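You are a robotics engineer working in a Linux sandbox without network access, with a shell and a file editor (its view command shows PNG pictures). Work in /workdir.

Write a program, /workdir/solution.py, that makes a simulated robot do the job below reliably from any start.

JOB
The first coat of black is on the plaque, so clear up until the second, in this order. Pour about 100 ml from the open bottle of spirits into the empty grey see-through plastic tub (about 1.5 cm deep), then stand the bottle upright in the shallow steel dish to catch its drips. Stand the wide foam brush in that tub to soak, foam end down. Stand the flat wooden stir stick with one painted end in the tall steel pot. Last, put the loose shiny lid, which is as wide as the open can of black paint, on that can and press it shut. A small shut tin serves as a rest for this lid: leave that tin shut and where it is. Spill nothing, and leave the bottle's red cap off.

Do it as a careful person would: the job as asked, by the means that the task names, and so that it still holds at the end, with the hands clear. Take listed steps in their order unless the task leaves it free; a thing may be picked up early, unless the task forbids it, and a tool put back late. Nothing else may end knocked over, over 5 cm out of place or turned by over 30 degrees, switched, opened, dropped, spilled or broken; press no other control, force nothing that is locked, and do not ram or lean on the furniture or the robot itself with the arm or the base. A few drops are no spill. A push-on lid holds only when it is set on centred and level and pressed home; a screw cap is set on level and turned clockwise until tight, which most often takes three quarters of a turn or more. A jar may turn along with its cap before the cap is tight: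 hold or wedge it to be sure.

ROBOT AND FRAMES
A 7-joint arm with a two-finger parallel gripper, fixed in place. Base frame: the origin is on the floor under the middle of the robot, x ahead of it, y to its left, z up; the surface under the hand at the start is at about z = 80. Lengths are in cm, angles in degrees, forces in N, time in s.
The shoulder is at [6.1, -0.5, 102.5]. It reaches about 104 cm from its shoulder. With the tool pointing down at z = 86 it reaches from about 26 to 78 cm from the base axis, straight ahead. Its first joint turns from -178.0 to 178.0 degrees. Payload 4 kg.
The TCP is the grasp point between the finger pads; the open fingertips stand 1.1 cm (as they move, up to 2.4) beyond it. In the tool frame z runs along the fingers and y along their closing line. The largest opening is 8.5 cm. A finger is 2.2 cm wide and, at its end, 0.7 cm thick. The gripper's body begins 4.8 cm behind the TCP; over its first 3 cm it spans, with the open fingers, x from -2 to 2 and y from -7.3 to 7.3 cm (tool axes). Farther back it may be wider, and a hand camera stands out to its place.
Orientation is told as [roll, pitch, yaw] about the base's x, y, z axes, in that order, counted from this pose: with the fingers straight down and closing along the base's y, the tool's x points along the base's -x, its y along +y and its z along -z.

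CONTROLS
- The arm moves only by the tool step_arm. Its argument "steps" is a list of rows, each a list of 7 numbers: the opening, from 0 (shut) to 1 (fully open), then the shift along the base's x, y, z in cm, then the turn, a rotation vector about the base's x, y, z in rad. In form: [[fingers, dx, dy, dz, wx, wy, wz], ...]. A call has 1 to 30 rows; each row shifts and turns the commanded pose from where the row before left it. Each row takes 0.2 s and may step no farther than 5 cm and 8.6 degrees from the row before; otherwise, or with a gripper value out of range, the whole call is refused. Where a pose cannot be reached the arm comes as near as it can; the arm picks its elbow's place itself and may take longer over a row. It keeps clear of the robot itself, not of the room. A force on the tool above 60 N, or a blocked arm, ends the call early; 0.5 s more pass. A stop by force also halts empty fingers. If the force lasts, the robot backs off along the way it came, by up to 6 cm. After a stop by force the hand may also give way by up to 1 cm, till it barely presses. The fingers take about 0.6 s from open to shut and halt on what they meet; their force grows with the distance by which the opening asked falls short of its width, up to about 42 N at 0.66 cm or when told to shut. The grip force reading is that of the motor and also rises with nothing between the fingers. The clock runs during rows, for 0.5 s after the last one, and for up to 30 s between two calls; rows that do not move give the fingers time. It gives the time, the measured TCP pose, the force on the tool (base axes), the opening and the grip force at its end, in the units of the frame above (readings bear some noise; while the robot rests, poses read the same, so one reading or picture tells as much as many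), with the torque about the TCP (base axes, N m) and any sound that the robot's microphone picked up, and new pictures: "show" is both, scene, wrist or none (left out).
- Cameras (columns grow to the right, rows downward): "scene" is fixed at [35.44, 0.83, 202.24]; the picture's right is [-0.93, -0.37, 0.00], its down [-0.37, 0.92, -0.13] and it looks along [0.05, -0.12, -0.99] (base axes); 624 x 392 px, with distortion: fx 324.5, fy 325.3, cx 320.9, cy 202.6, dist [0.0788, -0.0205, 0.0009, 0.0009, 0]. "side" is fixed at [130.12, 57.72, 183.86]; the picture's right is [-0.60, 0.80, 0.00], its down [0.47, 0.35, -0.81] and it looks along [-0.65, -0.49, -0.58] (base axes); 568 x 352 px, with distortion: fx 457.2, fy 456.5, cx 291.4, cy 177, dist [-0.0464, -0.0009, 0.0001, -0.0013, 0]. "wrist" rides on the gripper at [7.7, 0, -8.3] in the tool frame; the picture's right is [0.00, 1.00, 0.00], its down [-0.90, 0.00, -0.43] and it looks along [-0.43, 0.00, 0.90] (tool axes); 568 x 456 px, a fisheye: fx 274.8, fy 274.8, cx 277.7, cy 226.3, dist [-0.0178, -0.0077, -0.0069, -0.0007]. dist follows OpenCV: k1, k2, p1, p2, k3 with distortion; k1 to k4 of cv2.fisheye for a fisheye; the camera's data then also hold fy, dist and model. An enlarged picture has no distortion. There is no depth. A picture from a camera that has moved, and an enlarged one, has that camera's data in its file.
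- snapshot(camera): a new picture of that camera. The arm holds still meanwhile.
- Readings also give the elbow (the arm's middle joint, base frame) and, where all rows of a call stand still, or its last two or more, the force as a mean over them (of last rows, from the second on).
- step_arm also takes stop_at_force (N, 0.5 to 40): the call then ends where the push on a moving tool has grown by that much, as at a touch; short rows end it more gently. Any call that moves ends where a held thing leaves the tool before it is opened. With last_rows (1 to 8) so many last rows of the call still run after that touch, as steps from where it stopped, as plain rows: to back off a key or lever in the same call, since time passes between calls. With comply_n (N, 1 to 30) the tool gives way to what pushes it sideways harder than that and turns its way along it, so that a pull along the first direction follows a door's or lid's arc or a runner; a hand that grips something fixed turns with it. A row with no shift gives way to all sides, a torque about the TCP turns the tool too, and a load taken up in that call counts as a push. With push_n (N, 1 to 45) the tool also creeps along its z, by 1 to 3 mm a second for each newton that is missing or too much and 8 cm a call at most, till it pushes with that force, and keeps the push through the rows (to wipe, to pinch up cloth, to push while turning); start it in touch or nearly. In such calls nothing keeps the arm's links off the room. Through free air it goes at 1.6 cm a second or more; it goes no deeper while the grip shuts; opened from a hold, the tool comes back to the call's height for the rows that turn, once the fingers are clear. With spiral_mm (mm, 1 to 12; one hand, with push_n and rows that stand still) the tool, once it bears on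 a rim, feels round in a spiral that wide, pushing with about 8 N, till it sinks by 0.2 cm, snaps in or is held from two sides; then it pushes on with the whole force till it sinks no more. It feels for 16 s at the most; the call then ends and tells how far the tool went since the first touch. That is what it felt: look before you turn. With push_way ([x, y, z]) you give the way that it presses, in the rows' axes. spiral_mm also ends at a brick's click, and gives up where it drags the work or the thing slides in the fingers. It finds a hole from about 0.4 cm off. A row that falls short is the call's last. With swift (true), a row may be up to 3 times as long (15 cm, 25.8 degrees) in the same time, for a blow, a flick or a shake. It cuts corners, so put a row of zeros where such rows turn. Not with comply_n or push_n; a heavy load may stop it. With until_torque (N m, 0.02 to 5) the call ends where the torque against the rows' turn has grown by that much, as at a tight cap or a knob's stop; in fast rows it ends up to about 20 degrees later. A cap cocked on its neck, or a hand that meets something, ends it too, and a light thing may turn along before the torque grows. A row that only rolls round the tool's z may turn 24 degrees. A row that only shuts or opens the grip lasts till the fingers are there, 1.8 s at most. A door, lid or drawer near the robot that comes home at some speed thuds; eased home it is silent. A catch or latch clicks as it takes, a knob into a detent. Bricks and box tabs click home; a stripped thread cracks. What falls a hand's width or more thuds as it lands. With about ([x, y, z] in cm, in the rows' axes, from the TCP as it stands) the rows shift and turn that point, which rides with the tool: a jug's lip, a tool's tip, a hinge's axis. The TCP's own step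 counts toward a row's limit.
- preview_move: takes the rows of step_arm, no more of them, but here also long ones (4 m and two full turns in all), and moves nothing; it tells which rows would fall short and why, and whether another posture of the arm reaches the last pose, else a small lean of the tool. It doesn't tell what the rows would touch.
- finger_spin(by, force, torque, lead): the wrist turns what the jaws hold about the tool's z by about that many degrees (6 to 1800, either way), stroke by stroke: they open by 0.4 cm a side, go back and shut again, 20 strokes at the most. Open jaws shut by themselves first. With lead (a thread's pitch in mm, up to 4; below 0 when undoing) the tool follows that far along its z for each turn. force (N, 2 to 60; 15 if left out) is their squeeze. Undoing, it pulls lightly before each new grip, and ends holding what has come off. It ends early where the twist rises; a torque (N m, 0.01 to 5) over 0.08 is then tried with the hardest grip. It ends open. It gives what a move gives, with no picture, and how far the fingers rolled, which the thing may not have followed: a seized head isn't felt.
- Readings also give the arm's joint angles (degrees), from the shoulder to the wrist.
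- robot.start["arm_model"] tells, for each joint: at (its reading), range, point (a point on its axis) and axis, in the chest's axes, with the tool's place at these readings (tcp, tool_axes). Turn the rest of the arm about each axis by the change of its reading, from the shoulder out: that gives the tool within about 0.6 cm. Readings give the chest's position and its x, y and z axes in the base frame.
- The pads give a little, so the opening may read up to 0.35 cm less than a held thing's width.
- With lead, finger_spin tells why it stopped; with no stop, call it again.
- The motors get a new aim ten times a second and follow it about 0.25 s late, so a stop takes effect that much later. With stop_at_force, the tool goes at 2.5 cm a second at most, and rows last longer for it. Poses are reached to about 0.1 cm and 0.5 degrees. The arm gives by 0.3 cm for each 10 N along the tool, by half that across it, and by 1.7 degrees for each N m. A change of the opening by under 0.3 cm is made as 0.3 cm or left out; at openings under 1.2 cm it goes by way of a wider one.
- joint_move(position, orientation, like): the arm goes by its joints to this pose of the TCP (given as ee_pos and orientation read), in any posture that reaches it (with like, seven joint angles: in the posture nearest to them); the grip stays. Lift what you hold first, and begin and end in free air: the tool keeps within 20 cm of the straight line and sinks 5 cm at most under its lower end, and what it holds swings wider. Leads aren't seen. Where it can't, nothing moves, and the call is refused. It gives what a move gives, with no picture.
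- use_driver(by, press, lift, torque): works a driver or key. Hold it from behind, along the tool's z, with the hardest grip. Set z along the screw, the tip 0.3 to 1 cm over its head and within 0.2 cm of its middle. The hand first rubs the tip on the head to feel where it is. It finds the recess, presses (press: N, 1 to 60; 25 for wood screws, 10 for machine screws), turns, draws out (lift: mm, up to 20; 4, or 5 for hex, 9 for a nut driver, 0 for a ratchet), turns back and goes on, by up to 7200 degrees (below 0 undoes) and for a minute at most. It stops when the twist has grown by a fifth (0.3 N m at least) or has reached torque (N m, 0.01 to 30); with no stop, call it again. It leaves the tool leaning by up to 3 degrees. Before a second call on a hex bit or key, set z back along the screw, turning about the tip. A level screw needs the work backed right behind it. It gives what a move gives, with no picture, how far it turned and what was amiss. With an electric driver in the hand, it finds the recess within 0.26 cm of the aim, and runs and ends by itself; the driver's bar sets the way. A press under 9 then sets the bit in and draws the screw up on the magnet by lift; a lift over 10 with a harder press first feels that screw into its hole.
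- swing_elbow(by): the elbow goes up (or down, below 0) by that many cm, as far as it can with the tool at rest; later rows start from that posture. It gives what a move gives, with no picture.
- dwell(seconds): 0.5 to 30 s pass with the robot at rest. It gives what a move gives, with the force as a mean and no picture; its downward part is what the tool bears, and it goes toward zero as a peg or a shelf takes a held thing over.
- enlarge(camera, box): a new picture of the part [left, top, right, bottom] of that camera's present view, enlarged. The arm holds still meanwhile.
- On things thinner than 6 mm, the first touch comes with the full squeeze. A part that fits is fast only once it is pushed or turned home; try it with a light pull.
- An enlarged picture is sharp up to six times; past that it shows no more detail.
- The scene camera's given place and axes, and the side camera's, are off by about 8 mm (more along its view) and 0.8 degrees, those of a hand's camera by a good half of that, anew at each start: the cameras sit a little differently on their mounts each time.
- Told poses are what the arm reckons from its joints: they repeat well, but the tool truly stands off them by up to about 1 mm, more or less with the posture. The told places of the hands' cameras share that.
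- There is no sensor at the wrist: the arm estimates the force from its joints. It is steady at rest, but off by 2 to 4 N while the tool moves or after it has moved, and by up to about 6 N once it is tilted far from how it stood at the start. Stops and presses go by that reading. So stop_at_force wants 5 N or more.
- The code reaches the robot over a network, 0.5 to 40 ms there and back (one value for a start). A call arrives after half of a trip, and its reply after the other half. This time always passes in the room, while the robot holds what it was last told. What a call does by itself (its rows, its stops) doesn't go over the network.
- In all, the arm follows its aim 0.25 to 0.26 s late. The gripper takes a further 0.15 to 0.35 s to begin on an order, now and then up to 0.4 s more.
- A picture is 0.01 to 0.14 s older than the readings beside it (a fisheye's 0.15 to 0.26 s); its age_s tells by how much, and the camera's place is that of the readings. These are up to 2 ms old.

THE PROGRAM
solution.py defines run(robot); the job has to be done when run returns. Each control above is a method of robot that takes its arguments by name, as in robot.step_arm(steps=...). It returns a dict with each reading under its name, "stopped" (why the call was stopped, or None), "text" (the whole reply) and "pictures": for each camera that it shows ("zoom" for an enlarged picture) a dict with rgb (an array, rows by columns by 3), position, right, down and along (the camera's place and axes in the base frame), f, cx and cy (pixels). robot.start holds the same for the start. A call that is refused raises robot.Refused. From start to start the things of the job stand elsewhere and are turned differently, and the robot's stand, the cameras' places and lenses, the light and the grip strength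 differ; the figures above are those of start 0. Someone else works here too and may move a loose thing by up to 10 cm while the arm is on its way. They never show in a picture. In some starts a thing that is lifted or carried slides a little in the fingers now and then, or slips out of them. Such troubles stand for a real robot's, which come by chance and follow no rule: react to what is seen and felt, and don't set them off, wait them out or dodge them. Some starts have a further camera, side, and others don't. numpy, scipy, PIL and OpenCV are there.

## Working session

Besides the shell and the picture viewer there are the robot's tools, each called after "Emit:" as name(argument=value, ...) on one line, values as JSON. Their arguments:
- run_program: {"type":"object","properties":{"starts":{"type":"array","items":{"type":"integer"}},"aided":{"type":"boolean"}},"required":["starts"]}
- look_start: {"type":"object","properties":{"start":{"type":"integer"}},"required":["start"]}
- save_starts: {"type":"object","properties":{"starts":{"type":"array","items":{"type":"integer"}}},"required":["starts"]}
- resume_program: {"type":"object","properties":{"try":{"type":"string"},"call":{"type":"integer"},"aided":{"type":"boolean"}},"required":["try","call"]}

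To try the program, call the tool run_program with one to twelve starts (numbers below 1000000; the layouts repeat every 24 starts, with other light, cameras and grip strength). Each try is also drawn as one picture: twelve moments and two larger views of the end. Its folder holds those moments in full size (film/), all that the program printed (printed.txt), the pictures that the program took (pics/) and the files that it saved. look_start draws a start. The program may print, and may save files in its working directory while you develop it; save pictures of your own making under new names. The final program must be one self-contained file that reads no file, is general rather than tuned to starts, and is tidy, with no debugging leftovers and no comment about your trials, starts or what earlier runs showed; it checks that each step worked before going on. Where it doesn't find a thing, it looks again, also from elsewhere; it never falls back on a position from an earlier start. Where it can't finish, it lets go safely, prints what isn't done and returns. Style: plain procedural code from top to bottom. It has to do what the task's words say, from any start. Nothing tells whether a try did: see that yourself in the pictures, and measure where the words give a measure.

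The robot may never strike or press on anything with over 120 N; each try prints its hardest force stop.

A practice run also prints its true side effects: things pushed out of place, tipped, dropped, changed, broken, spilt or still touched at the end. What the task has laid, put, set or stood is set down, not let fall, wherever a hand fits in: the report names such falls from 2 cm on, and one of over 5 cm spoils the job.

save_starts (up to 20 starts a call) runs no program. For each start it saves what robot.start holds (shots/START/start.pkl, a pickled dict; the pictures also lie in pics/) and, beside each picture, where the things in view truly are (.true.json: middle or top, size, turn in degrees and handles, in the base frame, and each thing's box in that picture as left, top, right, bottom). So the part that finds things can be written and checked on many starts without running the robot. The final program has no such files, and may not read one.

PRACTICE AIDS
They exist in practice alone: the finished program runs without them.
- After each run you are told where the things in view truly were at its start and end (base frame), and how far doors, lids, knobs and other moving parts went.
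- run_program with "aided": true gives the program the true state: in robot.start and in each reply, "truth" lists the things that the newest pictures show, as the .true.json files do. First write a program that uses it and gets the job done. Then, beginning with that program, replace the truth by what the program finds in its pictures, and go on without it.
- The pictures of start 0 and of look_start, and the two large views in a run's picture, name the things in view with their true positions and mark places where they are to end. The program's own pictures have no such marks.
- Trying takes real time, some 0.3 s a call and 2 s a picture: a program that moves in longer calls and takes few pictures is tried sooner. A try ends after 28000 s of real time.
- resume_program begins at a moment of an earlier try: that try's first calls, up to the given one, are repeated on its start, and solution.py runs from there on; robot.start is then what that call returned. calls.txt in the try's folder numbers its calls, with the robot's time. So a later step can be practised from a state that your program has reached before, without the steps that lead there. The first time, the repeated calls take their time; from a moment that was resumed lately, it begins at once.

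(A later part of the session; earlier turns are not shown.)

```bash
cd /workdir; cat src/c_2round.py src/c_3find.py src/d_bottle.py src/d_lid.py
```

```text
# ---------------------------------------------------------------- seeing round things

# The circles (radius, height, side) that each shows: all round (0), on the near side (1) or the far one (-1).
CIRCLES = {"turntable": [(13.15, 7.2, 0), (12.15, 7.5, 0)],
           "dish": [(7.4, 4.03, 0)],
           "bottle": [(3.78, 13.75, 0), (3.72, 1.75, 1), (1.7, 21.65, 0), (1.33, 24.1, 0)],
           "can": [(5.42, 10.8, -1), (5.35, 8.9, 1), (4.22, 10.8, 0)],
           "pot": [(3.87, 10.5, 0), (3.9, 0.0, 1)],
           "tub": [(4.97, 9.45, 0), (4.95, 0.2, 1)],
           "lid": [(5.1, 8.13, 0), (4.5, 8.15, 0)],
           "cap": [(1.72, 2.1, 0)]}
WALLS = {"bottle": (3.78, 2.0, 13.7), "can": (5.35, 0.5, 10.8), "pot": (3.88, 0.0, 10.5), "tub": (4.95, 0.5, 9.4)}


def edge_field(colour, shown, blur, power):
    """For each pixel the edge's strength, as a vector at twice the angle of its normal."""
    soft = cv2.GaussianBlur(np.sqrt(colour + 0.02), (0, 0), blur)
    slopes = (cv2.Sobel(soft, cv2.CV_32F, 1, 0) + 1j * cv2.Sobel(soft, cv2.CV_32F, 0, 1)) * (blur / 3.2)
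    field = (slopes ** 2).mean(2) / ((np.abs(slopes) ** 2).mean(2) + 0.03 ** 2) ** power
    field *= cv2.erode(shown.astype(np.uint8), np.ones((5, 5), np.uint8))
    return np.dstack([field.real, field.imag]).astype(np.float32)


def stencil(starts, ends, half):
    """A template for edge_field, made from short strokes given in pixels about its middle."""
    strokes = (ends - starts) @ [1, 1j]
    values = -strokes ** 2 / (np.abs(strokes) + 1e-9)
    columns, rows = (np.rint((starts + ends) / 2).astype(int) + half).clip(0, 2 * half).T
    template = np.zeros((2 * half + 1, 2 * half + 1, 2), np.float32)
    np.add.at(template, (rows, columns), np.column_stack([values.real, values.imag]))
    return template / float(np.abs(values).sum())


def outline(circles, wall, place, eye):
    """Short strokes (their starts and ends) along the edges that a round thing shows to an eye."""
    lines = []
    for radius, height, side in circles:
        points = ring(place, radius, height, int(radius * 80))
        facing = ((points - point(place, height)) * (eye - points)).sum(1)
        lines.append(np.stack([points, np.roll(points, 1, 0)])[:, side * facing >= 0])
    if wall and apart(eye, place) > wall[0] + 1:
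        spread = np.degrees(np.arccos(wall[0] / apart(eye, place)))
        for side in (-1, 1):
            foot = point(place, 0) + wall[0] * level(heading_of(eye[:2] - place) + side * spread)
            points = foot + np.outer(np.arange(wall[1], wall[2], 0.08), UP)
            lines.append(np.stack([points[:-1], points[1:]]))
    return np.concatenate(lines, 1)


def eye_of(view):
    return view["position"] + mounts[view["camera"]][:3] @ view["axes"]


def peak_of(scores):
    """The column and row of the highest score, between pixels; None if it lies on the border."""
    row, column = np.unravel_index(scores.argmax(), scores.shape)
    if not (0 < row < scores.shape[0] - 1 and 0 < column < scores.shape[1] - 1):
        return None
    triples = np.array([scores[row, column - 1:column + 2], scores[row - 1:row + 2, column]])
    return np.array([column, row]) + 0.5 * (triples @ [-1, 0, 1]) / (triples @ [-1, 2, -1] + 1e-12)


def sighting(view, name, place, reach, circles=None):
    """Slide a thing's outline over a view, within reach of its place. Gives the best fit, or None."""
    eye, step = eye_of(view), 0.07
    height = (circles or CIRCLES[name])[0][1]
    middle = point(place, height)
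    ahead, distance = unit(middle - eye), np.linalg.norm(middle - eye)
    across = unit(np.cross(ahead, view["axes"][1]))
    sides = np.array([across, np.cross(ahead, across)])
    strokes = outline(circles or CIRCLES[name], None if circles else WALLS.get(name), place, eye) - eye
    if (strokes @ ahead).min() < 0.3 * distance or ahead @ view["axes"][2] < 0.3 or ahead[2] > -0.33:
        return None
    strokes = strokes @ sides.T * (distance / step / (strokes @ ahead))[..., None]
    half, slide = int(np.abs(strokes).max()) + 1, int(reach / step) + 1
    offsets = step * np.arange(-half - slide, half + slide + 1)
    colour, shown = sampled(view, middle + np.stack(np.meshgrid(offsets, offsets), -1) @ sides)
    template = stencil(*strokes, half)
    share = float((np.linalg.norm(template, axis=2) * shown[slide:-slide, slide:-slide]).sum())
    if share < 0.5:
        return None
    grain = distance / view["f"]
    field = edge_field(colour, shown, max(1.2, 0.4 * grain / step), 0.75)
    scores = cv2.matchTemplate(field, template, cv2.TM_CCORR)
    peak = peak_of(scores)
    if peak is None:
        return None
    return {"view": {key: value for key, value in view.items() if key not in ("rgb", "colour", "clear")},
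            "name": name, "height": height, "score": float(scores.max()) / share, "share": share, "grain": grain,
            "pixel": project(view, middle + (peak - slide) * step @ sides),
            "doubt": np.hypot(0.3, 0.05 / grain) / share}


# The colours that each shows: kind, inner and outer radius, height, and the share of it to expect there.
LOOKS = {"turntable": [("wood", 12.0, 13.0, 7.2, 0.7)],
         "dish": [("grey", 5.5, 7.0, 4.0, 0.4)],
         "bottle": [("blue", 3.3, 4.1, 13.2, 0.25), ("red", 1.2, 2.0, 21.7, 0.2),
                    ("pale", 4.5, 8.0, 0.0, 0.3)],
         "can": [("black", 0.0, 5.2, 10.8, 0.5)],
         "pot": [("dark", 0.0, 3.4, 10.5, 0.7)],
         "tub": [("grey", 0.0, 4.5, 9.45, 0.8), ("even", 0.0, 4.0, 9.45, 0.8)],
         "lid": [("bright", 0.0, 4.0, 8.1, 0.15), ("uneven", 2.5, 4.4, 8.1, 0.5)],
         "cap": [("red", 0.0, 1.3, 2.1, 0.8), ("pale", 2.5, 4.0, 0.0, 0.4)]}
GREYS = {"black": (-9, 0.22), "dark": (0.04, 0.45), "grey": (0.33, 0.78), "pale": (0.6, 9), "bright": (0.8, 9)}
# The least likeness at which each counts as found, and the least score of an outline that clearly fits.
LIKELY = {"turntable": 0.45, "dish": 0.45, "bottle": 0.12, "can": 0.5, "pot": 0.5, "tub": 0.42, "lid": 0.42, "cap": 0.4}
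CLEAR = {"dish": 0.18, "bottle": 0.12, "can": 0.2, "pot": 0.18, "tub": 0.14, "lid": 0.18}
COARSE = 0.3


def between(values, low, high):
    """From 0 at low to 1 at high."""
    return np.clip((values - low) / (high - low), 0.0, 1.0)


def tint(colour, kind):
    """How much each pixel is of this kind, from 0 to 1."""
    red, green, blue = cv2.split(colour)
    grey = (red + green + blue) / 3
    if kind == "red":
        return between((red - np.maximum(green, blue)) / (red + 0.1), 0.1, 0.35)
    if kind == "blue":
        return between((blue - red) / (blue + 0.1), 0.12, 0.3)
    if kind == "warm":
        return between((red - blue) / (red + 0.1), 0.1, 0.22) * between(green / (red + 0.01), 0.5, 0.6)
    if kind == "wood":
        return tint(colour, "warm") * between((green - blue) / (red + 0.01), 0.56, 0.48)
    if kind == "pale wood":
        return between(red - blue, 0.03, 0.2) * between((red - blue) / (red + 0.1), 0.55, 0.45)
    if kind in ("even", "uneven"):
        range_ = cv2.morphologyEx(cv2.blur(grey, (2, 2)), cv2.MORPH_GRADIENT, np.ones((3, 3), np.uint8))
        return between(range_, *((0.09, 0.05) if kind == "even" else (0.05, 0.09)))
    low, high = GREYS[kind]
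    plain = between((np.abs(red - green) + np.abs(green - blue)) / (grey + 0.15), 0.35, 0.25)
    return plain * between(grey, low - 0.04, low + 0.04) * between(grey, high + 0.04, high - 0.04)


def likeness(view, name, middle, half):
    """Maps of how well the thing would fit at each place about the middle, and of how well that shows."""
    radius, height, _ = CIRCLES[name][0]
    grid = plane(middle, half, COARSE, height)
    colour, shown = sampled(view, grid)
    size = int(radius / COARSE) + 2
    circle = ring((0, 0), radius / COARSE, 0, 400)[:, :2]
    template = stencil(circle, np.roll(circle, 1, 0), size)
    field = edge_field(colour, shown, 1.0, 1.0)
    edges = sum(cv2.filter2D(field[..., k], -1, template[..., k]) for k in (0, 1))
    share = cv2.filter2D(shown.astype(np.float32), -1, np.linalg.norm(template, axis=2))
    score = edges / np.maximum(share, 0.6)
    distances = COARSE * np.hypot(*(np.indices(template.shape[:2]) - size))
    for kind, inner, outer, at, expected in LOOKS[name]:
        if abs(at - height) > 0.1:
            colour, shown = sampled(view, plane(middle, half, COARSE, at))
        band = ((distances >= inner) & (distances <= outer)).astype(np.float32)
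        found, room = cv2.split(cv2.filter2D(np.dstack([tint(colour, kind) * shown, shown]), -1, band / band.sum()))
        score *= 0.25 + 0.75 * np.minimum(found / np.maximum(room, 0.3) / expected, 1.0)
    rays = eye_of(view) - grid
    return score, between(share, 0.45, 0.9) * between(rays[..., 2] / np.linalg.norm(rays, axis=2), 0.3, 0.7)


def search(views, name, middle, half, slack):
    """The places about the middle where the views best agree on the thing, with their scores."""
    total, weights = 0.0, 0.3
    for view in views:
        score, weight = likeness(view, name, middle, half)
        size = 2 * round(slack * (1 if view["camera"] == "wrist" else 2) / COARSE) + 1
        spread = cv2.dilate(score, cv2.getStructuringElement(cv2.MORPH_ELLIPSE, (size, size)))
        total, weights = total + weight * cv2.GaussianBlur(spread, (0, 0), size / 5), weights + weight
    scores = total / weights
    peaks = (scores == ndimage.maximum_filter(scores, 15)) & (scores > 0.05)
    places = plane(middle, half, COARSE, 0)[peaks][:, :2]
    return sorted(zip(scores[peaks], places), key=lambda pair: -pair[0])


def misfit(sight, place, mount=None):
    return (project(sight["view"], point(place, sight["height"]), mount) - sight["pixel"]) / sight["doubt"]


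def softened(errors):
    """Rows of errors, with the large ones counting for less."""
    return (errors / (1 + (errors ** 2).sum(1, keepdims=True) / 4) ** 0.35).ravel()


def place_from(sights, near):
    """The place that best fits these sightings of one thing."""
    return optimize.least_squares(lambda place: softened(np.array([misfit(sight, place) for sight in sights])), near).x


def pinned(views, name, place, reach):
    """Fit a thing's outline to the views, from within reach of a place. Gives the place and the sightings."""
    sights = []
    for reach in (reach, 0.6):
        sights = [sighting(view, name, place, reach) for view in views]
        sights = [sight for sight in sights if sight and sight["score"] > 0.6 * CLEAR[name]]
        if not sights:
            break
        place = place_from(sights, place)
    return place, sights


def evidence(sights):
    """How surely these sightings show the thing: above 1 is sure."""
    shares = [sight["share"] for sight in sights]
    return sum(sight["score"] / CLEAR[sight["name"]] * share for sight, share in zip(sights, shares)) / (sum(shares) + 0.15)


def is_free(name, place):
    """Whether the thing could stand there, clear of the other round things."""
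    mates = {name, {"lid": "tin", "bottle": "dish", "dish": "bottle"}.get(name)}
    return all(apart(place, things[other]) > 0.7 * (CIRCLES[name][0][0] + radius)
               for other, (radius, _) in BULK.items() if other in things and other not in mates)


def spotted(views, name):
    """The place and the sightings of a round thing, where it stood or a little way off; None if not seen."""
    last = things[name]
    moved = [place for score, place in search(views, name, last, 20, 0.3)
             if score > 0.6 * LIKELY[name] and apart(place, last) < 14 and is_free(name, place)]
    fits = [pinned(views, name, last, 0.6)] + [pinned(views, name, place, 3.0) for place in moved[:2]]
    best = max(fits, key=lambda fit: evidence(fit[1]) * (1.0 if apart(fit[0], last) < 0.7 else 0.85))
    return best if evidence(best[1]) > 1 else None


def calibrate(sights, places):
    """Fit the cameras' mounts and the things' places to the sightings. Gives the places."""
    spread = np.array([0.35, 0.35, 0.8, 0.007, 0.007, 0.005]) * np.array([[1.0], [1.7], [1.7]])

    def unpacked(values):
        return dict(zip(mounts, values[:18].reshape(3, 6) * spread)), dict(zip(places, values[18:].reshape(-1, 2)))

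    def misfits(values):
        fits, spots = unpacked(values)
        errors = [misfit(sight, spots[sight["name"]], fits[sight["view"]["camera"]]) for sight in sights]
        return np.concatenate([softened(np.array(errors)), values[:18]])

    first = np.concatenate([(np.array(list(mounts.values())) / spread).ravel(), *places.values()])
    fits, spots = unpacked(optimize.least_squares(misfits, first, max_nfev=25, ftol=1e-4).x)
    mounts.update(fits)
    return spots


# ---------------------------------------------------------------- ways to handle the bottle

BOTTLE_GRIP = 8.5       # how high on the bottle the fingers take it
BOTTLE_DIP = 12.0
CARRY = 12.5            # how high the bottle's foot is carried
# By tilt: the height of the bottle's mouth over the table, and how far it stays short of the tub's middle.
POUR_TILTS = [0, 30, 50, 65, 78, 90, 110]
POUR_HEIGHTS = [36.8, 32.0, 25.5, 20.0, 15.5, 13.6, 12.6]
POUR_SHORT = [12.0, 6.0, 3.0, 1.8, 1.5, 1.2, 1.2]


def bottle_load(grip):
    """Balls that cover the bottle when it is held this high."""
    return np.array([(*(aimed(0, BOTTLE_DIP).T @ UP * (height - grip)), radius) for height, radius
                     in ((3.0, 4.3), (6.5, 4.2), (10.5, 4.2), (14.5, 4.0), (19, 2.8), (23, 1.9))])


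def bottle_grips(*_):
    options = []
    for offset in range(-105, 106, 15):
        hold = point(things["bottle"], BOTTLE_GRIP), aimed(bearing(things["bottle"]) + offset, BOTTLE_DIP)
        ready = shifted(backed(hold, 11), 2 * UP)
        above = shifted(ready, 10 * UP)
        lifted = shifted(hold, CARRY * UP)
        options.append({"hold": hold, "ready": ready, "lifted": lifted, "held": BOTTLE_GRIP, "legs": [
            leg([above] + line(above, ready), OPEN_FINGERS),
            leg(line(ready, hold) + line(hold, lifted), OPEN_FINGERS, ["bottle", "dish"])]})
    return options


def pour_pose(heading, side, grip, tilt):
    """The pose that tilts the bottle to one side of the heading, with its mouth over the tub."""
    tilted = turn(level(heading), -side * tilt)
    mouth = (point(things["tub"], np.interp(tilt, POUR_TILTS, POUR_HEIGHTS))
             - level(heading + 90 * side) * np.interp(tilt, POUR_TILTS, POUR_SHORT))
    return mouth - tilted @ UP * (BULK["bottle"][1] - grip), tilted @ aimed(heading, BOTTLE_DIP)


def pours(start, grip):
    options, balls = [], np.vstack([OPEN_FINGERS, bottle_load(grip)])
    for heading in bearing(things["tub"]) + np.arange(-105, 106, 15):
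        for side in (-1, 1):
            tilting = [pour_pose(heading, side, grip, tilt) for tilt in range(0, 101, 10)]
            options += [{"heading": heading, "side": side, "cost": rise / 10,
                         "legs": [leg(carried(start, tilting[0], rise), balls, ["bottle"]),
                                  leg(tilting[1:] + tilting[-2::-1], balls, ["bottle", "tub"])]}
                        for rise in (0, 7)]
    return options


def bottle_stands(start, grip):
    options, balls = [], np.vstack([OPEN_FINGERS, bottle_load(grip)])
    for offset in range(-150, 151, 15):
        stood = point(things["dish"], 0.4 + grip), aimed(bearing(things["dish"]) + offset, BOTTLE_DIP)
        above, clear = (point(stood[0], CARRY + grip), stood[1]), backed(stood, 8)
        options += [{"stood": stood, "above": above, "cost": rise / 10, "legs": [
            leg(carried(start, above, rise), balls, ["bottle"]),
            leg(line(above, stood) + line(stood, clear), OPEN_FINGERS, ["bottle", "dish"])]} for rise in (0, 7)]
    return options


# ---------------------------------------------------------------- ways to handle the lid

LID_RADIUS = 5.15
LID_REST = 7.85         # the height of the lid's middle on the tin
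LID_HALF = 0.35         # half its thickness
CAN_TOP, CAN_SEAT = 10.9, 10.5   # the heights of the can's lip and of the seat within it
LID_BITE = 1.15         # how far the fingertips reach over the lid's edge
LID_GAP = 2.6           # how wide the fingers open to take it
LID_LOOSE = 2.0         # and to let it go


def lid_load(held):
    return np.array([(*(held + 3.2 * np.array([np.cos(a), 0, np.sin(a)])), 2.3) for a in np.radians(range(0, 360, 60))])


def lid_grips(*_):
    options, beyond = [], LID_RADIUS - LID_BITE + finger_reach(2 * LID_HALF)
    for offset in range(-165, 166, 10):
        for roll in (-90, 90):
            axes = aimed(bearing(things["lid"]) + offset, 0, roll)
            hold = backed((point(things["lid"], LID_REST), axes), beyond)
            ready = backed(hold, 4)
            above, lifted = shifted(ready, 10 * UP), shifted(hold, 6 * UP)
            options.append({"hold": hold, "ready": ready, "lifted": lifted, "held": np.array([0, 0, beyond]), "legs": [
                leg([above] + line(above, ready), SHUT_FINGERS),
                leg(line(ready, hold) + line(hold, lifted), SHUT_FINGERS, ["lid", "tin"])]})
    return options


def lid_sets(start, held):
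    """Options to set the lid's far edge on the can's seat and to let its near edge slide off the lower finger.

    The opened hand tips down, so that the finger is a ramp and does not drag the lid away. It nudges
    the lid up to the far lip, draws back, and pushes the near edge off the lip.
    """
    options, balls = [], np.vstack([SHUT_FINGERS, lid_load(held)])
    for heading in bearing(things["can"]) + np.arange(-90, 91, 15):
        ahead, roll, over = level(heading), -90 * np.sign(start[1][2, 1]), aimed(heading, 14)[:, 0]
        axes, tipping = aimed(heading, 14, roll), turn(level(heading + 90), 26)
        far_edge = point(things["can"], CAN_SEAT + 0.1) + (LID_RADIUS - 0.45) * ahead
        middle = far_edge - LID_RADIUS * axes[:, 2] + LID_HALF * over
        laid, near_edge = (middle - axes @ held, axes), middle - LID_RADIUS * axes[:, 2] - LID_LOOSE / 2 * over
        tipped = near_edge + tipping @ (laid[0] - near_edge), tipping @ axes
        tip = tipping @ (finger_reach(LID_LOOSE) * axes[:, 2] - LID_LOOSE / 2 * over)
        pushed = point(things["can"], CAN_TOP + 0.7) - (LID_RADIUS - 0.3) * ahead - tip, tipped[1]
        freeing = [tipped, shifted(tipped, 0.8 * ahead), shifted(tipped, 0.3 * UP - 3 * ahead),
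                   shifted(pushed, -2 * ahead), pushed, backed(pushed, 3)]
        above, level_axes = shifted(laid, 2.5 * UP), aimed(heading, 0, roll)
        beside = point(things["can"], CAN_TOP + 5) - 11 * ahead - level_axes @ held, level_axes
        options += [{"laid": laid, "above": above, "freeing": freeing, "cost": rise / 20, "legs": [
            leg(carried(start, beside, rise), balls, ["lid", "tin"]),
            leg(line(beside, above), balls, ["lid", "can"]),
            leg(line(laid, tipped) + freeing[1:], SHUT_FINGERS, ["lid", "can"])]} for rise in (1, 11, 21)]
    return options


def lid_presses(sweep, *_):
    """Options to set the shut fingertips on the middle of the lid.

    With sweep they first circle in on its edge, to push it off the can's lip wherever it rests on that.
    """
    options = []
    for dip in (90, 70, 55, 40):
        for offset in range(-90, 91, 30):
            axes = aimed(bearing(things["can"]) + offset, dip)
            touch = point(things["can"], CAN_SEAT + 2 * LID_HALF) - lowest_corner(axes, 0), axes
            circling = [shifted(touch, 0.08 * UP + max(9 - angle / 200, LID_RADIUS + 0.4) * level(angle))
                        for angle in range(0, 1081, 15)]
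            way = [shifted(circling[0], 3 * UP), *circling, shifted(circling[-1], 3 * UP)] if sweep else []
            above = shifted(touch, 12 * UP)
            options.append({"touch": touch, "above": above, "way": way, "cost": abs(dip - 70) / 20, "legs": [
                leg([above], SHUT_FINGERS),
                leg(line(above, touch) + way[1:26:2], SHUT_FINGERS, ["can", "lid"])]})
    return options
```

```bash
cd /workdir; cat src/x_dev.py src/e19.py src/e11.py sum.sh mm.py; cat t_31.py | head -40
```

```text
import pickle, sys, time, json, os
LOG=[]; TR={}
NAMES={'spirits bottle':'bottle','rinsing tub':'tub','steel parts dish':'dish','dish':'dish','brush pot':'pot','black enamel can':'can','black enamel can lid':'lid','small enamel tin':'tin','lid':'cap','wide foam brush':'brush','stir stick':'stick','turntable tray':'turntable'}
STD={'time_s','ee_pos','orientation','contact_force','ft_torque','finger_gap','gripper_force','joint angles','elbow','chest position','chest axes','truth','pictures','text','stopped','mean force',"joints allow a turn about the tool's z of"}
def eat(r):
    for t in r.get('truth') or []:
        TR[t['name']]=t
def truth_things(tr=None):
    for n,t in (tr or TR).items():
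        k=NAMES.get(n)
        if k is None: continue
        c=np.array(t.get('centre') or t['top'],float)
        if k in('brush','stick'): things[k]={'middle':c[:2],'heading':t['yaw']}
        elif k=='turntable': in_way['clutter']=[(c[0],c[1],13,87)]
        else: things[k]=c[:2]
    if 'lid' in things and 'tin' not in things: things['tin']=things['lid']
class Spy:
    def __init__(s,robot): s.r=robot; s.start=robot.start; s.Refused=robot.Refused; s.n=0; eat(robot.start)
    def __getattr__(s,name):
        def f(**kw):
            try: r=getattr(s.r,name)(**kw)
            except s.Refused as e: CALLS.write(f'REFUSED {name} {str(kw)[:400]} {e}\n'); raise
            s.n+=1; eat(r)
            LOG.append((s.n,name,kw,{k:v for k,v in r.items() if k!='pictures'}))
            if 'ee_pos' in r:
                ex={k[:90]:str(v)[:120] for k,v in r.items() if k not in STD}
                CALLS.write(f"{s.n} {name} t={r['time_s']} p={r['ee_pos']} o={r['orientation']} F={r.get('mean force',r['contact_force'])} gap={r['finger_gap']} g={r['gripper_force']} q={[round(x) for x in r['joint angles']]} {r['stopped'] or ''} {ex or ''}\n")
            return r
        return f
def dev_start(robot):
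    global CALLS
    sys.stdout=open('out.txt','w',buffering=1); CALLS=open('spy.txt','w',buffering=1)
    np.set_printoptions(suppress=True,precision=2,linewidth=160)
    if 'arm_model' not in robot.start: robot.start['arm_model']=pickle.load(open('/workdir/shots/0/start.pkl','rb'))['arm_model']
    return Spy(robot)
def dev_setup(robot):
    robot=dev_start(robot); arm['robot']=robot; load_model(robot.start); noted(robot.start); arm['aim']=arm['pose']; arm['opening']=1.0 if robot.start['gripper_force']<5 and robot.start['finger_gap']>.5 else 0.0
    return robot
def dump(): pickle.dump(LOG,open('log.pkl','wb'))
def brief(tag=''):
    r=arm['reply']; print(tag,r['time_s'],r['ee_pos'],'F',r.get('mean force',r['contact_force']),'T',r['ft_torque'],'gap',r['finger_gap'],r['gripper_force'],r['stopped'] or '',{k:v for k,v in r.items() if k not in STD} or '')
def dproject(c,P):
    d=np.asarray(P,float)-c['position']; x,y,z=d@c['right'],d@c['down'],d@c['along']
    x,y=x/z,y/z; r2=x*x+y*y; k=c.get('dist')
    if c.get('model')=='fisheye':
        r=np.sqrt(r2)+1e-9; t=np.arctan(r); s=t*(1+k[0]*t**2+k[1]*t**4+k[2]*t**6+k[3]*t**8)/r; x,y=x*s,y*s
    elif k is not None:
        s=1+k[0]*r2+k[1]*r2**2+k[4]*r2**3; x,y=x*s+2*k[2]*x*y+k[3]*(r2+2*x*x),y*s+k[2]*(r2+2*y*y)+2*k[3]*x*y
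    return np.stack([c['cx']+c['f']*x,c['cy']+c.get('fy',c['f'])*y],-1)
def snap(c='wrist'): return arm['robot'].snapshot(camera=c)['pictures'][c]
FIX={}
def dzoom(name,P,half):
    if name=='wrist': c=snap()
    else:
        if name not in FIX: FIX[name]=snap(name)
        c=FIX[name]
    u,v=dproject(c,P); h=half*c['f']/np.linalg.norm(np.array(P)-c['position']); H,W=c['rgb'].shape[:2]
    try: return arm['robot'].enlarge(camera=name,box=[int(max(0,u-h)),int(max(0,v-h*.7)),int(min(W,u+h)),int(min(H,v+h*.7))])['pictures']['zoom']
    except arm['robot'].Refused as e: print('zoom refused',e)
def offline(n):
    import glob
    s=pickle.load(open(f'/workdir/shots/{n}/start.pkl','rb')); tr={}
    for m in (n,n+24,n-24):
        for f in glob.glob(f'/workdir/shots/{m}/pics/*true.json'):
            for t in json.load(open(f))['things']: tr.setdefault(t['name'],t)
    things.clear(); in_way.clear(); load_model(s); noted(s); arm['aim']=arm['pose']; truth_things(tr)
    if 'lid' not in things: things['lid']=things['tin']=np.array([26.9,-26.9])
    return s,tr
def loadpic(f):
    f=f.replace('.png',''); c=json.load(open(f+'.json'))
    for k in('position','right','down','along','dist'):
        if k in c: c[k]=np.array(c[k],float)
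    c['rgb']=np.ascontiguousarray(cv2.imread(f+'.png')[:,:,::-1]); return c
def circ(c,r,h,n=90):
    a=np.linspace(0,2*np.pi,n,endpoint=False); return np.stack([c[0]+r*np.cos(a),c[1]+r*np.sin(a),np.full(n,TABLE+h)],-1)
def draw(c,sets,sc=2,proj=None):
    im=cv2.resize(np.ascontiguousarray(c['rgb'][:,:,::-1]),None,fx=sc,fy=sc,interpolation=cv2.INTER_CUBIC)
    cols=[(0,0,255),(0,255,0),(255,0,0),(0,255,255),(255,0,255),(255,255,0)]
    for i,P in enumerate(sets):
        for u,v in ((proj or dproject)(c,P).reshape(-1,2)+.5)*sc-.5:
            if np.isfinite(u+v) and abs(u)+abs(v)<1e5: cv2.circle(im,(int(round(u)),int(round(v))),1,cols[i%6],-1)
    return im

def true_hold(name):
    tcp,tool=arm['pose']; out=[]
    for k,v in TR.items():
        if NAMES.get(k)==name or (name=='brush' and k.endswith('brush head')): out.append(tool.T@(np.array(v['centre'])-tcp))
    return out
def dev_line():
    m=middle_of('tub'); V=peek(m,50); z=past_load([enlarged(V[0],m,8)])[0]; e=LINE_OF_NONE+likely(spirits['poured'])/ML_PER_CM
    print('empty-hand line',liquid_line(z,e),'expected',round(e,2)); SEEN.append(('empty',z))
    if len(V)>2: SEEN.append(('side',enlarged(V[2],m,8)))
    pickle.dump({'seen':[(a,{k:v for k,v in b.items() if k!='colour'}) for a,b in SEEN],'things':dict(things),'mounts':mounts,'spirits':spirits},open('data.pkl','wb'))

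HOLDS=[]
def dev_hold(name,views):
    HOLDS.append(dict(name=name,views=[{k:v for k,v in b.items() if k!='colour'} for b in views],pose=arm['pose'],held=dict(arm['held']),truth=true_hold(name),mounts={k:v.copy() for k,v in mounts.items()}))
    pickle.dump(HOLDS,open('holds.pkl','wb'))
real_run=run
def run(robot):
    import traceback
    robot=dev_start(robot)
    print('cameras',list(robot.start['pictures']))
    if int(np.asarray(robot.start['pictures']['wrist']['rgb']).sum())%2: robot.start['pictures'].pop('side',None); print('NO SIDE')
    def wrap(name):
        f=globals()[name]
        def g(*a,**k):
            t=time.process_time(); CALLS.write(f'# {name} {a[:1] if a and isinstance(a[0],str) else ""}\n')
            r=f(*a,**k)
            if name=='plan': print('plan',a[1],round(r['total'],1),'idx',r['index'],f'{time.process_time()-t:.1f}s')
            if name=='survey': print({k:(np.round(v,2) if k not in BARS else v) for k,v in things.items()},mounts['wrist'],len(in_way['boards']))
            if name=='peek': print('peeked',a[0])
            pickle.dump((things,in_way,mounts,seen,spirits,{k:v for k,v in arm.items() if k not in('robot','reply')}),open(f'state_{robot.n}.pkl','wb')) if name in STEPS else 0
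            return r
        globals()[name]=g
    STEPS=('survey','pour','stand_bottle','stand_long','lay_lid','recover')
    for n in STEPS+('plan','peek','find','approach','bring','press_lid','grip'): wrap(n)
    try: real_run(robot)
    except Exception: print(traceback.format_exc()[-1500:])
real_run=run
def run(robot):
    import traceback
    robot=dev_start(robot)
    def wrap(name):
        f=globals()[name]
        def g(*a,**k):
            t=time.process_time(); CALLS.write(f'# {name} {a[:1] if a and isinstance(a[0],str) else ""}\n')
            r=f(*a,**k)
            if name=='plan': print('plan',a[1],round(r['total'],1),'idx',r['index'],f'{time.process_time()-t:.1f}s')
            if name=='survey': print({k:(np.round(v,2) if k not in BARS else v) for k,v in things.items()},mounts['wrist'],len(in_way['boards']))
            if name=='peek': print('peeked',a[0])
            pickle.dump((things,in_way,mounts,seen,spirits,{k:v for k,v in arm.items() if k not in('robot','reply')}),open(f'state_{robot.n}.pkl','wb')) if name in STEPS else 0
            return r
        globals()[name]=g
    STEPS=('survey','pour','stand_bottle','stand_long','lay_lid','recover')
    for n in STEPS+('plan','peek','find','approach','bring','press_lid','grip'): wrap(n)
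    try: real_run(robot)
    except Exception: print(traceback.format_exc()[-1500:])
for d in "$@"; do echo "== $d"; grep -v "^  pour\|^plan\|^  hold\|peeked\|^{\|^done\|^bottle stands\|^in hand\|^lowered\|^can at\|^lid in" $d/out.txt | sed 's/array//g; s/  */ /g; s/\([0-9]\.[0-9][0-9]\)[0-9]*/\1/g; s/^rests \([a-z]*\) \([0-9.]*\).*\] \([0-9]*\)$/\1 \2 (\3)/; s/^\(press [^[]*\).*/\1/; s/Trying to //; s/; the commanded.*//' | cut -c1-130 | uniq -c | sed 's/^ *1 //' | tr '\n' '|'; echo; done
import sys, cv2, numpy as np
# mm.py cols scale files...
cols=int(sys.argv[1]); sc=float(sys.argv[2]); ims=[]
for f in sys.argv[3:]:
    im=cv2.imread(f); im=cv2.resize(im,None,fx=sc,fy=sc,interpolation=cv2.INTER_AREA if sc<1 else cv2.INTER_CUBIC)
    p=f.split('/'); cv2.putText(im,(p[1] if len(p)>2 else '')+' '+p[-1][:-4],(3,14),0,0.45,(0,255,255),1); ims.append(im)
H=max(i.shape[0] for i in ims); W=max(i.shape[1] for i in ims)
ims=[np.pad(i,((0,H-i.shape[0]),(0,W-i.shape[1]),(0,0))) for i in ims]
while len(ims)%cols: ims.append(ims[0]*0)
cv2.imwrite('/tmp/m.png',np.vstack([np.hstack(ims[i:i+cols]) for i in range(0,len(ims),cols)]))
import dev, pickle, time
from dev import *
def restore(f):
    th,iw,mo,se,sp,a=pickle.load(open(f,'rb'))
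    for d,s in ((things,th),(in_way,iw),(mounts,mo),(seen,se),(spirits,sp),(arm,a)): d.clear(); d.update(s)
if __name__=='__main__':
    np.set_printoptions(suppress=True,precision=1,linewidth=160)
    restore('runs/024_start50/state_131.pkl')
    o=plan([partial(long_grips,'brush')],'x',anew=True); print(o['posture'],arm['joints'],arm['range'].T)
    tcp,tool=o['legs'][0]['poses'][0]; g=settle(o['posture'][None],tcp[None],tool[None],6)[0][0]
    t=time.time(); r=posture_route(g,OPEN_FINGERS); print(r,time.time()-t)
    names,cyl=obstacles(); b=leg([],OPEN_FINGERS)['balls'][None]
    for q in (arm['joints'],g):
        print([(n,round(clearances(q[None],b,True,c[None])[0][0],1)) for n,c in zip(names,cyl) if clearances(q[None],b,True,c[None])[0][0]<8])
```

```bash
cd /workdir; ls runs | tail -26 | tr '\n' ' '; echo; ls runs/032_start136 runs/032_start136/pics | head -120 | tr '\n' ' '; grep -v "^  pour" runs/032_start136/out.txt | cut -c1-220 | tail -42
```

```text
030_start69 030_start70 030_start71 030_start75 031_start105 031_start106 031_start107 031_start109 031_start110 031_start111 031_start112 031_start113 031_start114 031_start116 032_start122 032_start129 032_start130 032_start131 032_start132 032_start133 032_start134 032_start135 032_start136 032_start137 032_start138 032_start140 
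runs/032_start136: calls.txt film film.png holds.pkl out.txt pics printed.txt solution.py spy.txt state_103.pkl state_117.pkl state_153.pkl state_176.pkl state_18.pkl state_196.pkl state_216.pkl state_236.pkl state_256.pkl state_276.pkl state_296.pkl state_316.pkl  runs/032_start136/pics: 000_scene.json 000_scene.png 000_side.json 000_side.png 000_wrist.json 000_wrist.png 005_wrist.json 005_wrist.png 008_wrist.json 008_wrist.png 012_wrist.json 012_wrist.png 015_wrist.json 015_wrist.png 019_wrist.json 019_wrist.png 021_scene.json 021_scene.png 024_wrist.json 024_wrist.png 025_scene.json 025_scene.png 035_wrist.json 035_wrist.png 036_scene.json 036_scene.png 039_wrist.json 039_wrist.png 040_scene.json 040_scene.png 048_wrist.json 048_wrist.png 052_wrist.json 052_wrist.png 053_scene.json 053_scene.png 062_wrist.json 062_wrist.png 068_wrist.json 068_wrist.png 075_wrist.json 075_wrist.png 082_wrist.json 082_wrist.png 089_wrist.json 089_wrist.png 095_wrist.json 095_wrist.png 106_wrist.json 106_wrist.png 115_wrist.json 115_wrist.png 118_wrist.json 118_wrist.png 119_scene.json 119_scene.png 120_zoom.json 120_zoom.png 123_wrist.json 123_wrist.png 124_scene.json 124_scene.png 134_wrist.json 134_wrist.png 135_scene.json 135_scene.png 137_wrist.json 137_wrist.png 138_scene.json 138_scene.png 148_wrist.json 148_wrist.png 149_scene.json 149_scene.png 152_wrist.json 152_wrist.png 153_scene.json 153_scene.png 159_wrist.json 159_wrist.png 164_wrist.json 164_wrist.png 165_scene.json 165_scene.png 166_zoom.json 166_zoom.png 174_wrist.json 174_wrist.png 175_scene.json 175_scene.png 177_wrist.json 177_wrist.png 178_scene.json 178_scene.png 187_wrist.json 187_wrist.png plan look from nearby 2.6 idx 2 0.2s
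peeked [ 59.82 -30.79  84.75]
poured 100 fill 349 line 1.8842850227468806
done pour the spirits into the tub 154.1
plan stand the bottle in the dish 0.7 idx 12 0.2s
  hold 0.46 [-0.62 -0.06  9.37  5.83]
plan rise 0.3 idx 2 0.0s
bottle stands 1.2722604636312815 [ 0.15 -0.57]
done stand the bottle in the dish 171.7
plan take the brush 9.2 idx 5 5.3s
in hand brush 1 0.75 [-3.92  0.02  1.5 ] [-1.    0.   -0.03] [-3.89  0.2   1.55] [-1.    0.   -0.01] [array([-4.07, -0.01,  1.68]), array([-12.41,  -0.06,   1.37])]
plan stand the brush 5.8 idx 54 0.9s
in hand brush 2 0.52 [-3.92  0.02  1.5 ] [-1.    0.   -0.03] [-3.86  0.17  1.02] [-1.   0.  -0.1] [array([-4.01, -0.06,  1.55]), array([-12.4 ,  -0.06,   1.34])]
lowered brush 0.5
plan rise 0.1 idx 2 0.0s
rests brush 0.73 [ 61.52 -29.    92.87] [-0.06 -0.05 -1.  ] [ 59.76 -30.76] 2
done stand the brush in the tub 236.1
plan take the stick 9.4 idx 24 11.5s
Trying to stand the stick in the pot: the fingers missed the stick.
plan rise 0.2 idx 2 0.0s
plan take the stick 9.1 idx 2 11.0s
Trying to stand the stick in the pot: the fingers missed the stick.
plan rise 0.3 idx 2 0.0s
plan take the stick 9.1 idx 2 10.6s
Trying to stand the stick in the pot: the fingers missed the stick.
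plan rise 0.3 idx 2 0.0s
plan take the stick 9.0 idx 2 7.5s
Trying to stand the stick in the pot: the fingers missed the stick.
plan rise 0.3 idx 2 0.0s
plan take the stick 9.0 idx 2 10.1s
Trying to stand the stick in the pot: the fingers missed the stick.
plan rise 0.3 idx 2 0.0s
plan take the stick 9.1 idx 2 10.0s
Trying to stand the stick in the pot: the fingers missed the stick.
plan rise 0.3 idx 2 0.0s
plan take the stick 8.9 idx 2 10.9s
Trying to stand the stick in the pot: the fingers missed the stick.
plan rise 0.3 idx 2 0.0s
plan take the stick 8.9 idx 2 7.9s
Trying to stand the stick in the pot: the fingers missed the stick.
plan rise 0.3 idx 2 0.0s
Not done: stand the stick in the pot; shut the can.
```

```bash
cd /workdir; grep -v "^  pour" runs/032_start129/out.txt | cut -c1-220 | tail -40; grep -n "^#\|snapshot" runs/032_start136/spy.txt | sed -n '40,120p' | cut -c1-100 | awk '{print $1,$2,$3,$4,$5,$6}' | tr '\n' ';' | cut -c1-3000
```

```text
poured 101 fill 242 line 1.9084465133839987
done pour the spirits into the tub 164.7
plan stand the bottle in the dish 1.3 idx 12 0.2s
  hold 0.36 [0.   0.05 8.52 1.94]
plan rise 0.7 idx 2 0.0s
bottle stands 1.7608613493409615 [0.18 0.19]
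done stand the bottle in the dish 184.4
plan take the brush 10.1 idx 2 10.8s
in hand brush 1 0.98 [ 2.95 -0.02  2.84] [ 0.95 -0.    0.3 ] [3.36 0.17 2.71] [ 0.93 -0.01  0.38] [array([ 2.89, -0.02,  3.01]), array([10.83, -0.05,  5.7 ])]
plan stand the brush 8.1 idx 318 0.7s
in hand brush 2 0.57 [ 2.95 -0.02  2.84] [ 0.95 -0.    0.3 ] [2.16 0.2  3.11] [ 0.94 -0.    0.34] [array([ 2.99, -0.08,  2.97]), array([10.84, -0.1 ,  5.6 ])]
lowered brush 0.5
plan rise 0.1 idx 2 0.0s
rests brush 0.75 [ 47.03 -42.02  91.04] [ 0.1   0.33 -0.94] [ 48.1  -38.37] 2
done stand the brush in the tub 251.8
plan take the stick 7.0 idx 0 10.6s
Trying to stand the stick in the pot: the fingers missed the stick.
plan rise 0.1 idx 2 0.0s
plan take the stick 7.0 idx 12 10.8s
in hand stick 1 0.99 [ 7.94 -0.03  1.56] [ 1.    0.   -0.02] [8.56 0.07 1.92] [ 1.   -0.01  0.03] [array([ 8.13, -0.12,  2.28])]
plan stand the stick 5.8 idx 249 0.8s
in hand stick 2 0.75 [ 7.94 -0.03  1.56] [ 1.    0.   -0.02] [7.69 0.1  1.72] [ 1.   -0.01 -0.03] [array([ 8.2 , -0.06,  2.16])]
lowered stick 0.63
plan rise 0.5 idx 2 0.0s
rests stick 0.63 [ -0.82 -36.81 102.93] [ 0.94  0.29 -0.16] [ -0.41 -35.9 ] 2
plan look from nearby 3.1 idx 150 0.1s
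peeked [ -4.27 -36.87  90.  ]
rests stick 0.62 [ -4.89 -37.63  93.36] [ 0.5   0.19 -0.85] [ -0.41 -35.9 ] 4
done stand the stick in the pot 357.8
plan look from nearby 2.8 idx 58 0.1s
peeked [ 23.27 -30.64  84.1 ]
plan take the lid 12.2 idx 42 0.9s
plan lay the lid on the can 6.2 idx 32 0.3s
lid in hand [array([-0.04, -0.2 ])]
plan rise 0.4 idx 2 0.0s
plan press the lid 2.6 idx 9 0.1s
can at press [-0.01  0.  ]
press 0.14 19 snap [ 0.04 -0.01 -0.03] [-3.2, 5.2, 17.2]
done shut the can 453.1
All done.
183:# plan    ;192:# grip ('stick',)   ;196:# recover    ;198:# plan    ;200:# stand_long ('stick',)   ;201:# approach ('stick',)   ;202:# find ('stick',)   ;204:# plan    ;213:# grip ('stick',)   ;217:# recover    ;219:# plan    ;221:# stand_long ('stick',)   ;222:# approach ('stick',)   ;223:# find ('stick',)   ;225:# plan    ;234:# grip ('stick',)   ;238:# recover    ;240:# plan    ;242:# stand_long ('stick',)   ;243:# approach ('stick',)   ;244:# find ('stick',)   ;246:# plan    ;255:# grip ('stick',)   ;259:# recover    ;261:# plan    ;263:# stand_long ('stick',)   ;264:# approach ('stick',)   ;265:# find ('stick',)   ;267:# plan    ;276:# grip ('stick',)   ;280:# recover    ;282:# plan    ;284:# stand_long ('stick',)   ;285:# approach ('stick',)   ;286:# find ('stick',)   ;288:# plan    ;297:# grip ('stick',)   ;301:# recover    ;303:# plan    ;
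```

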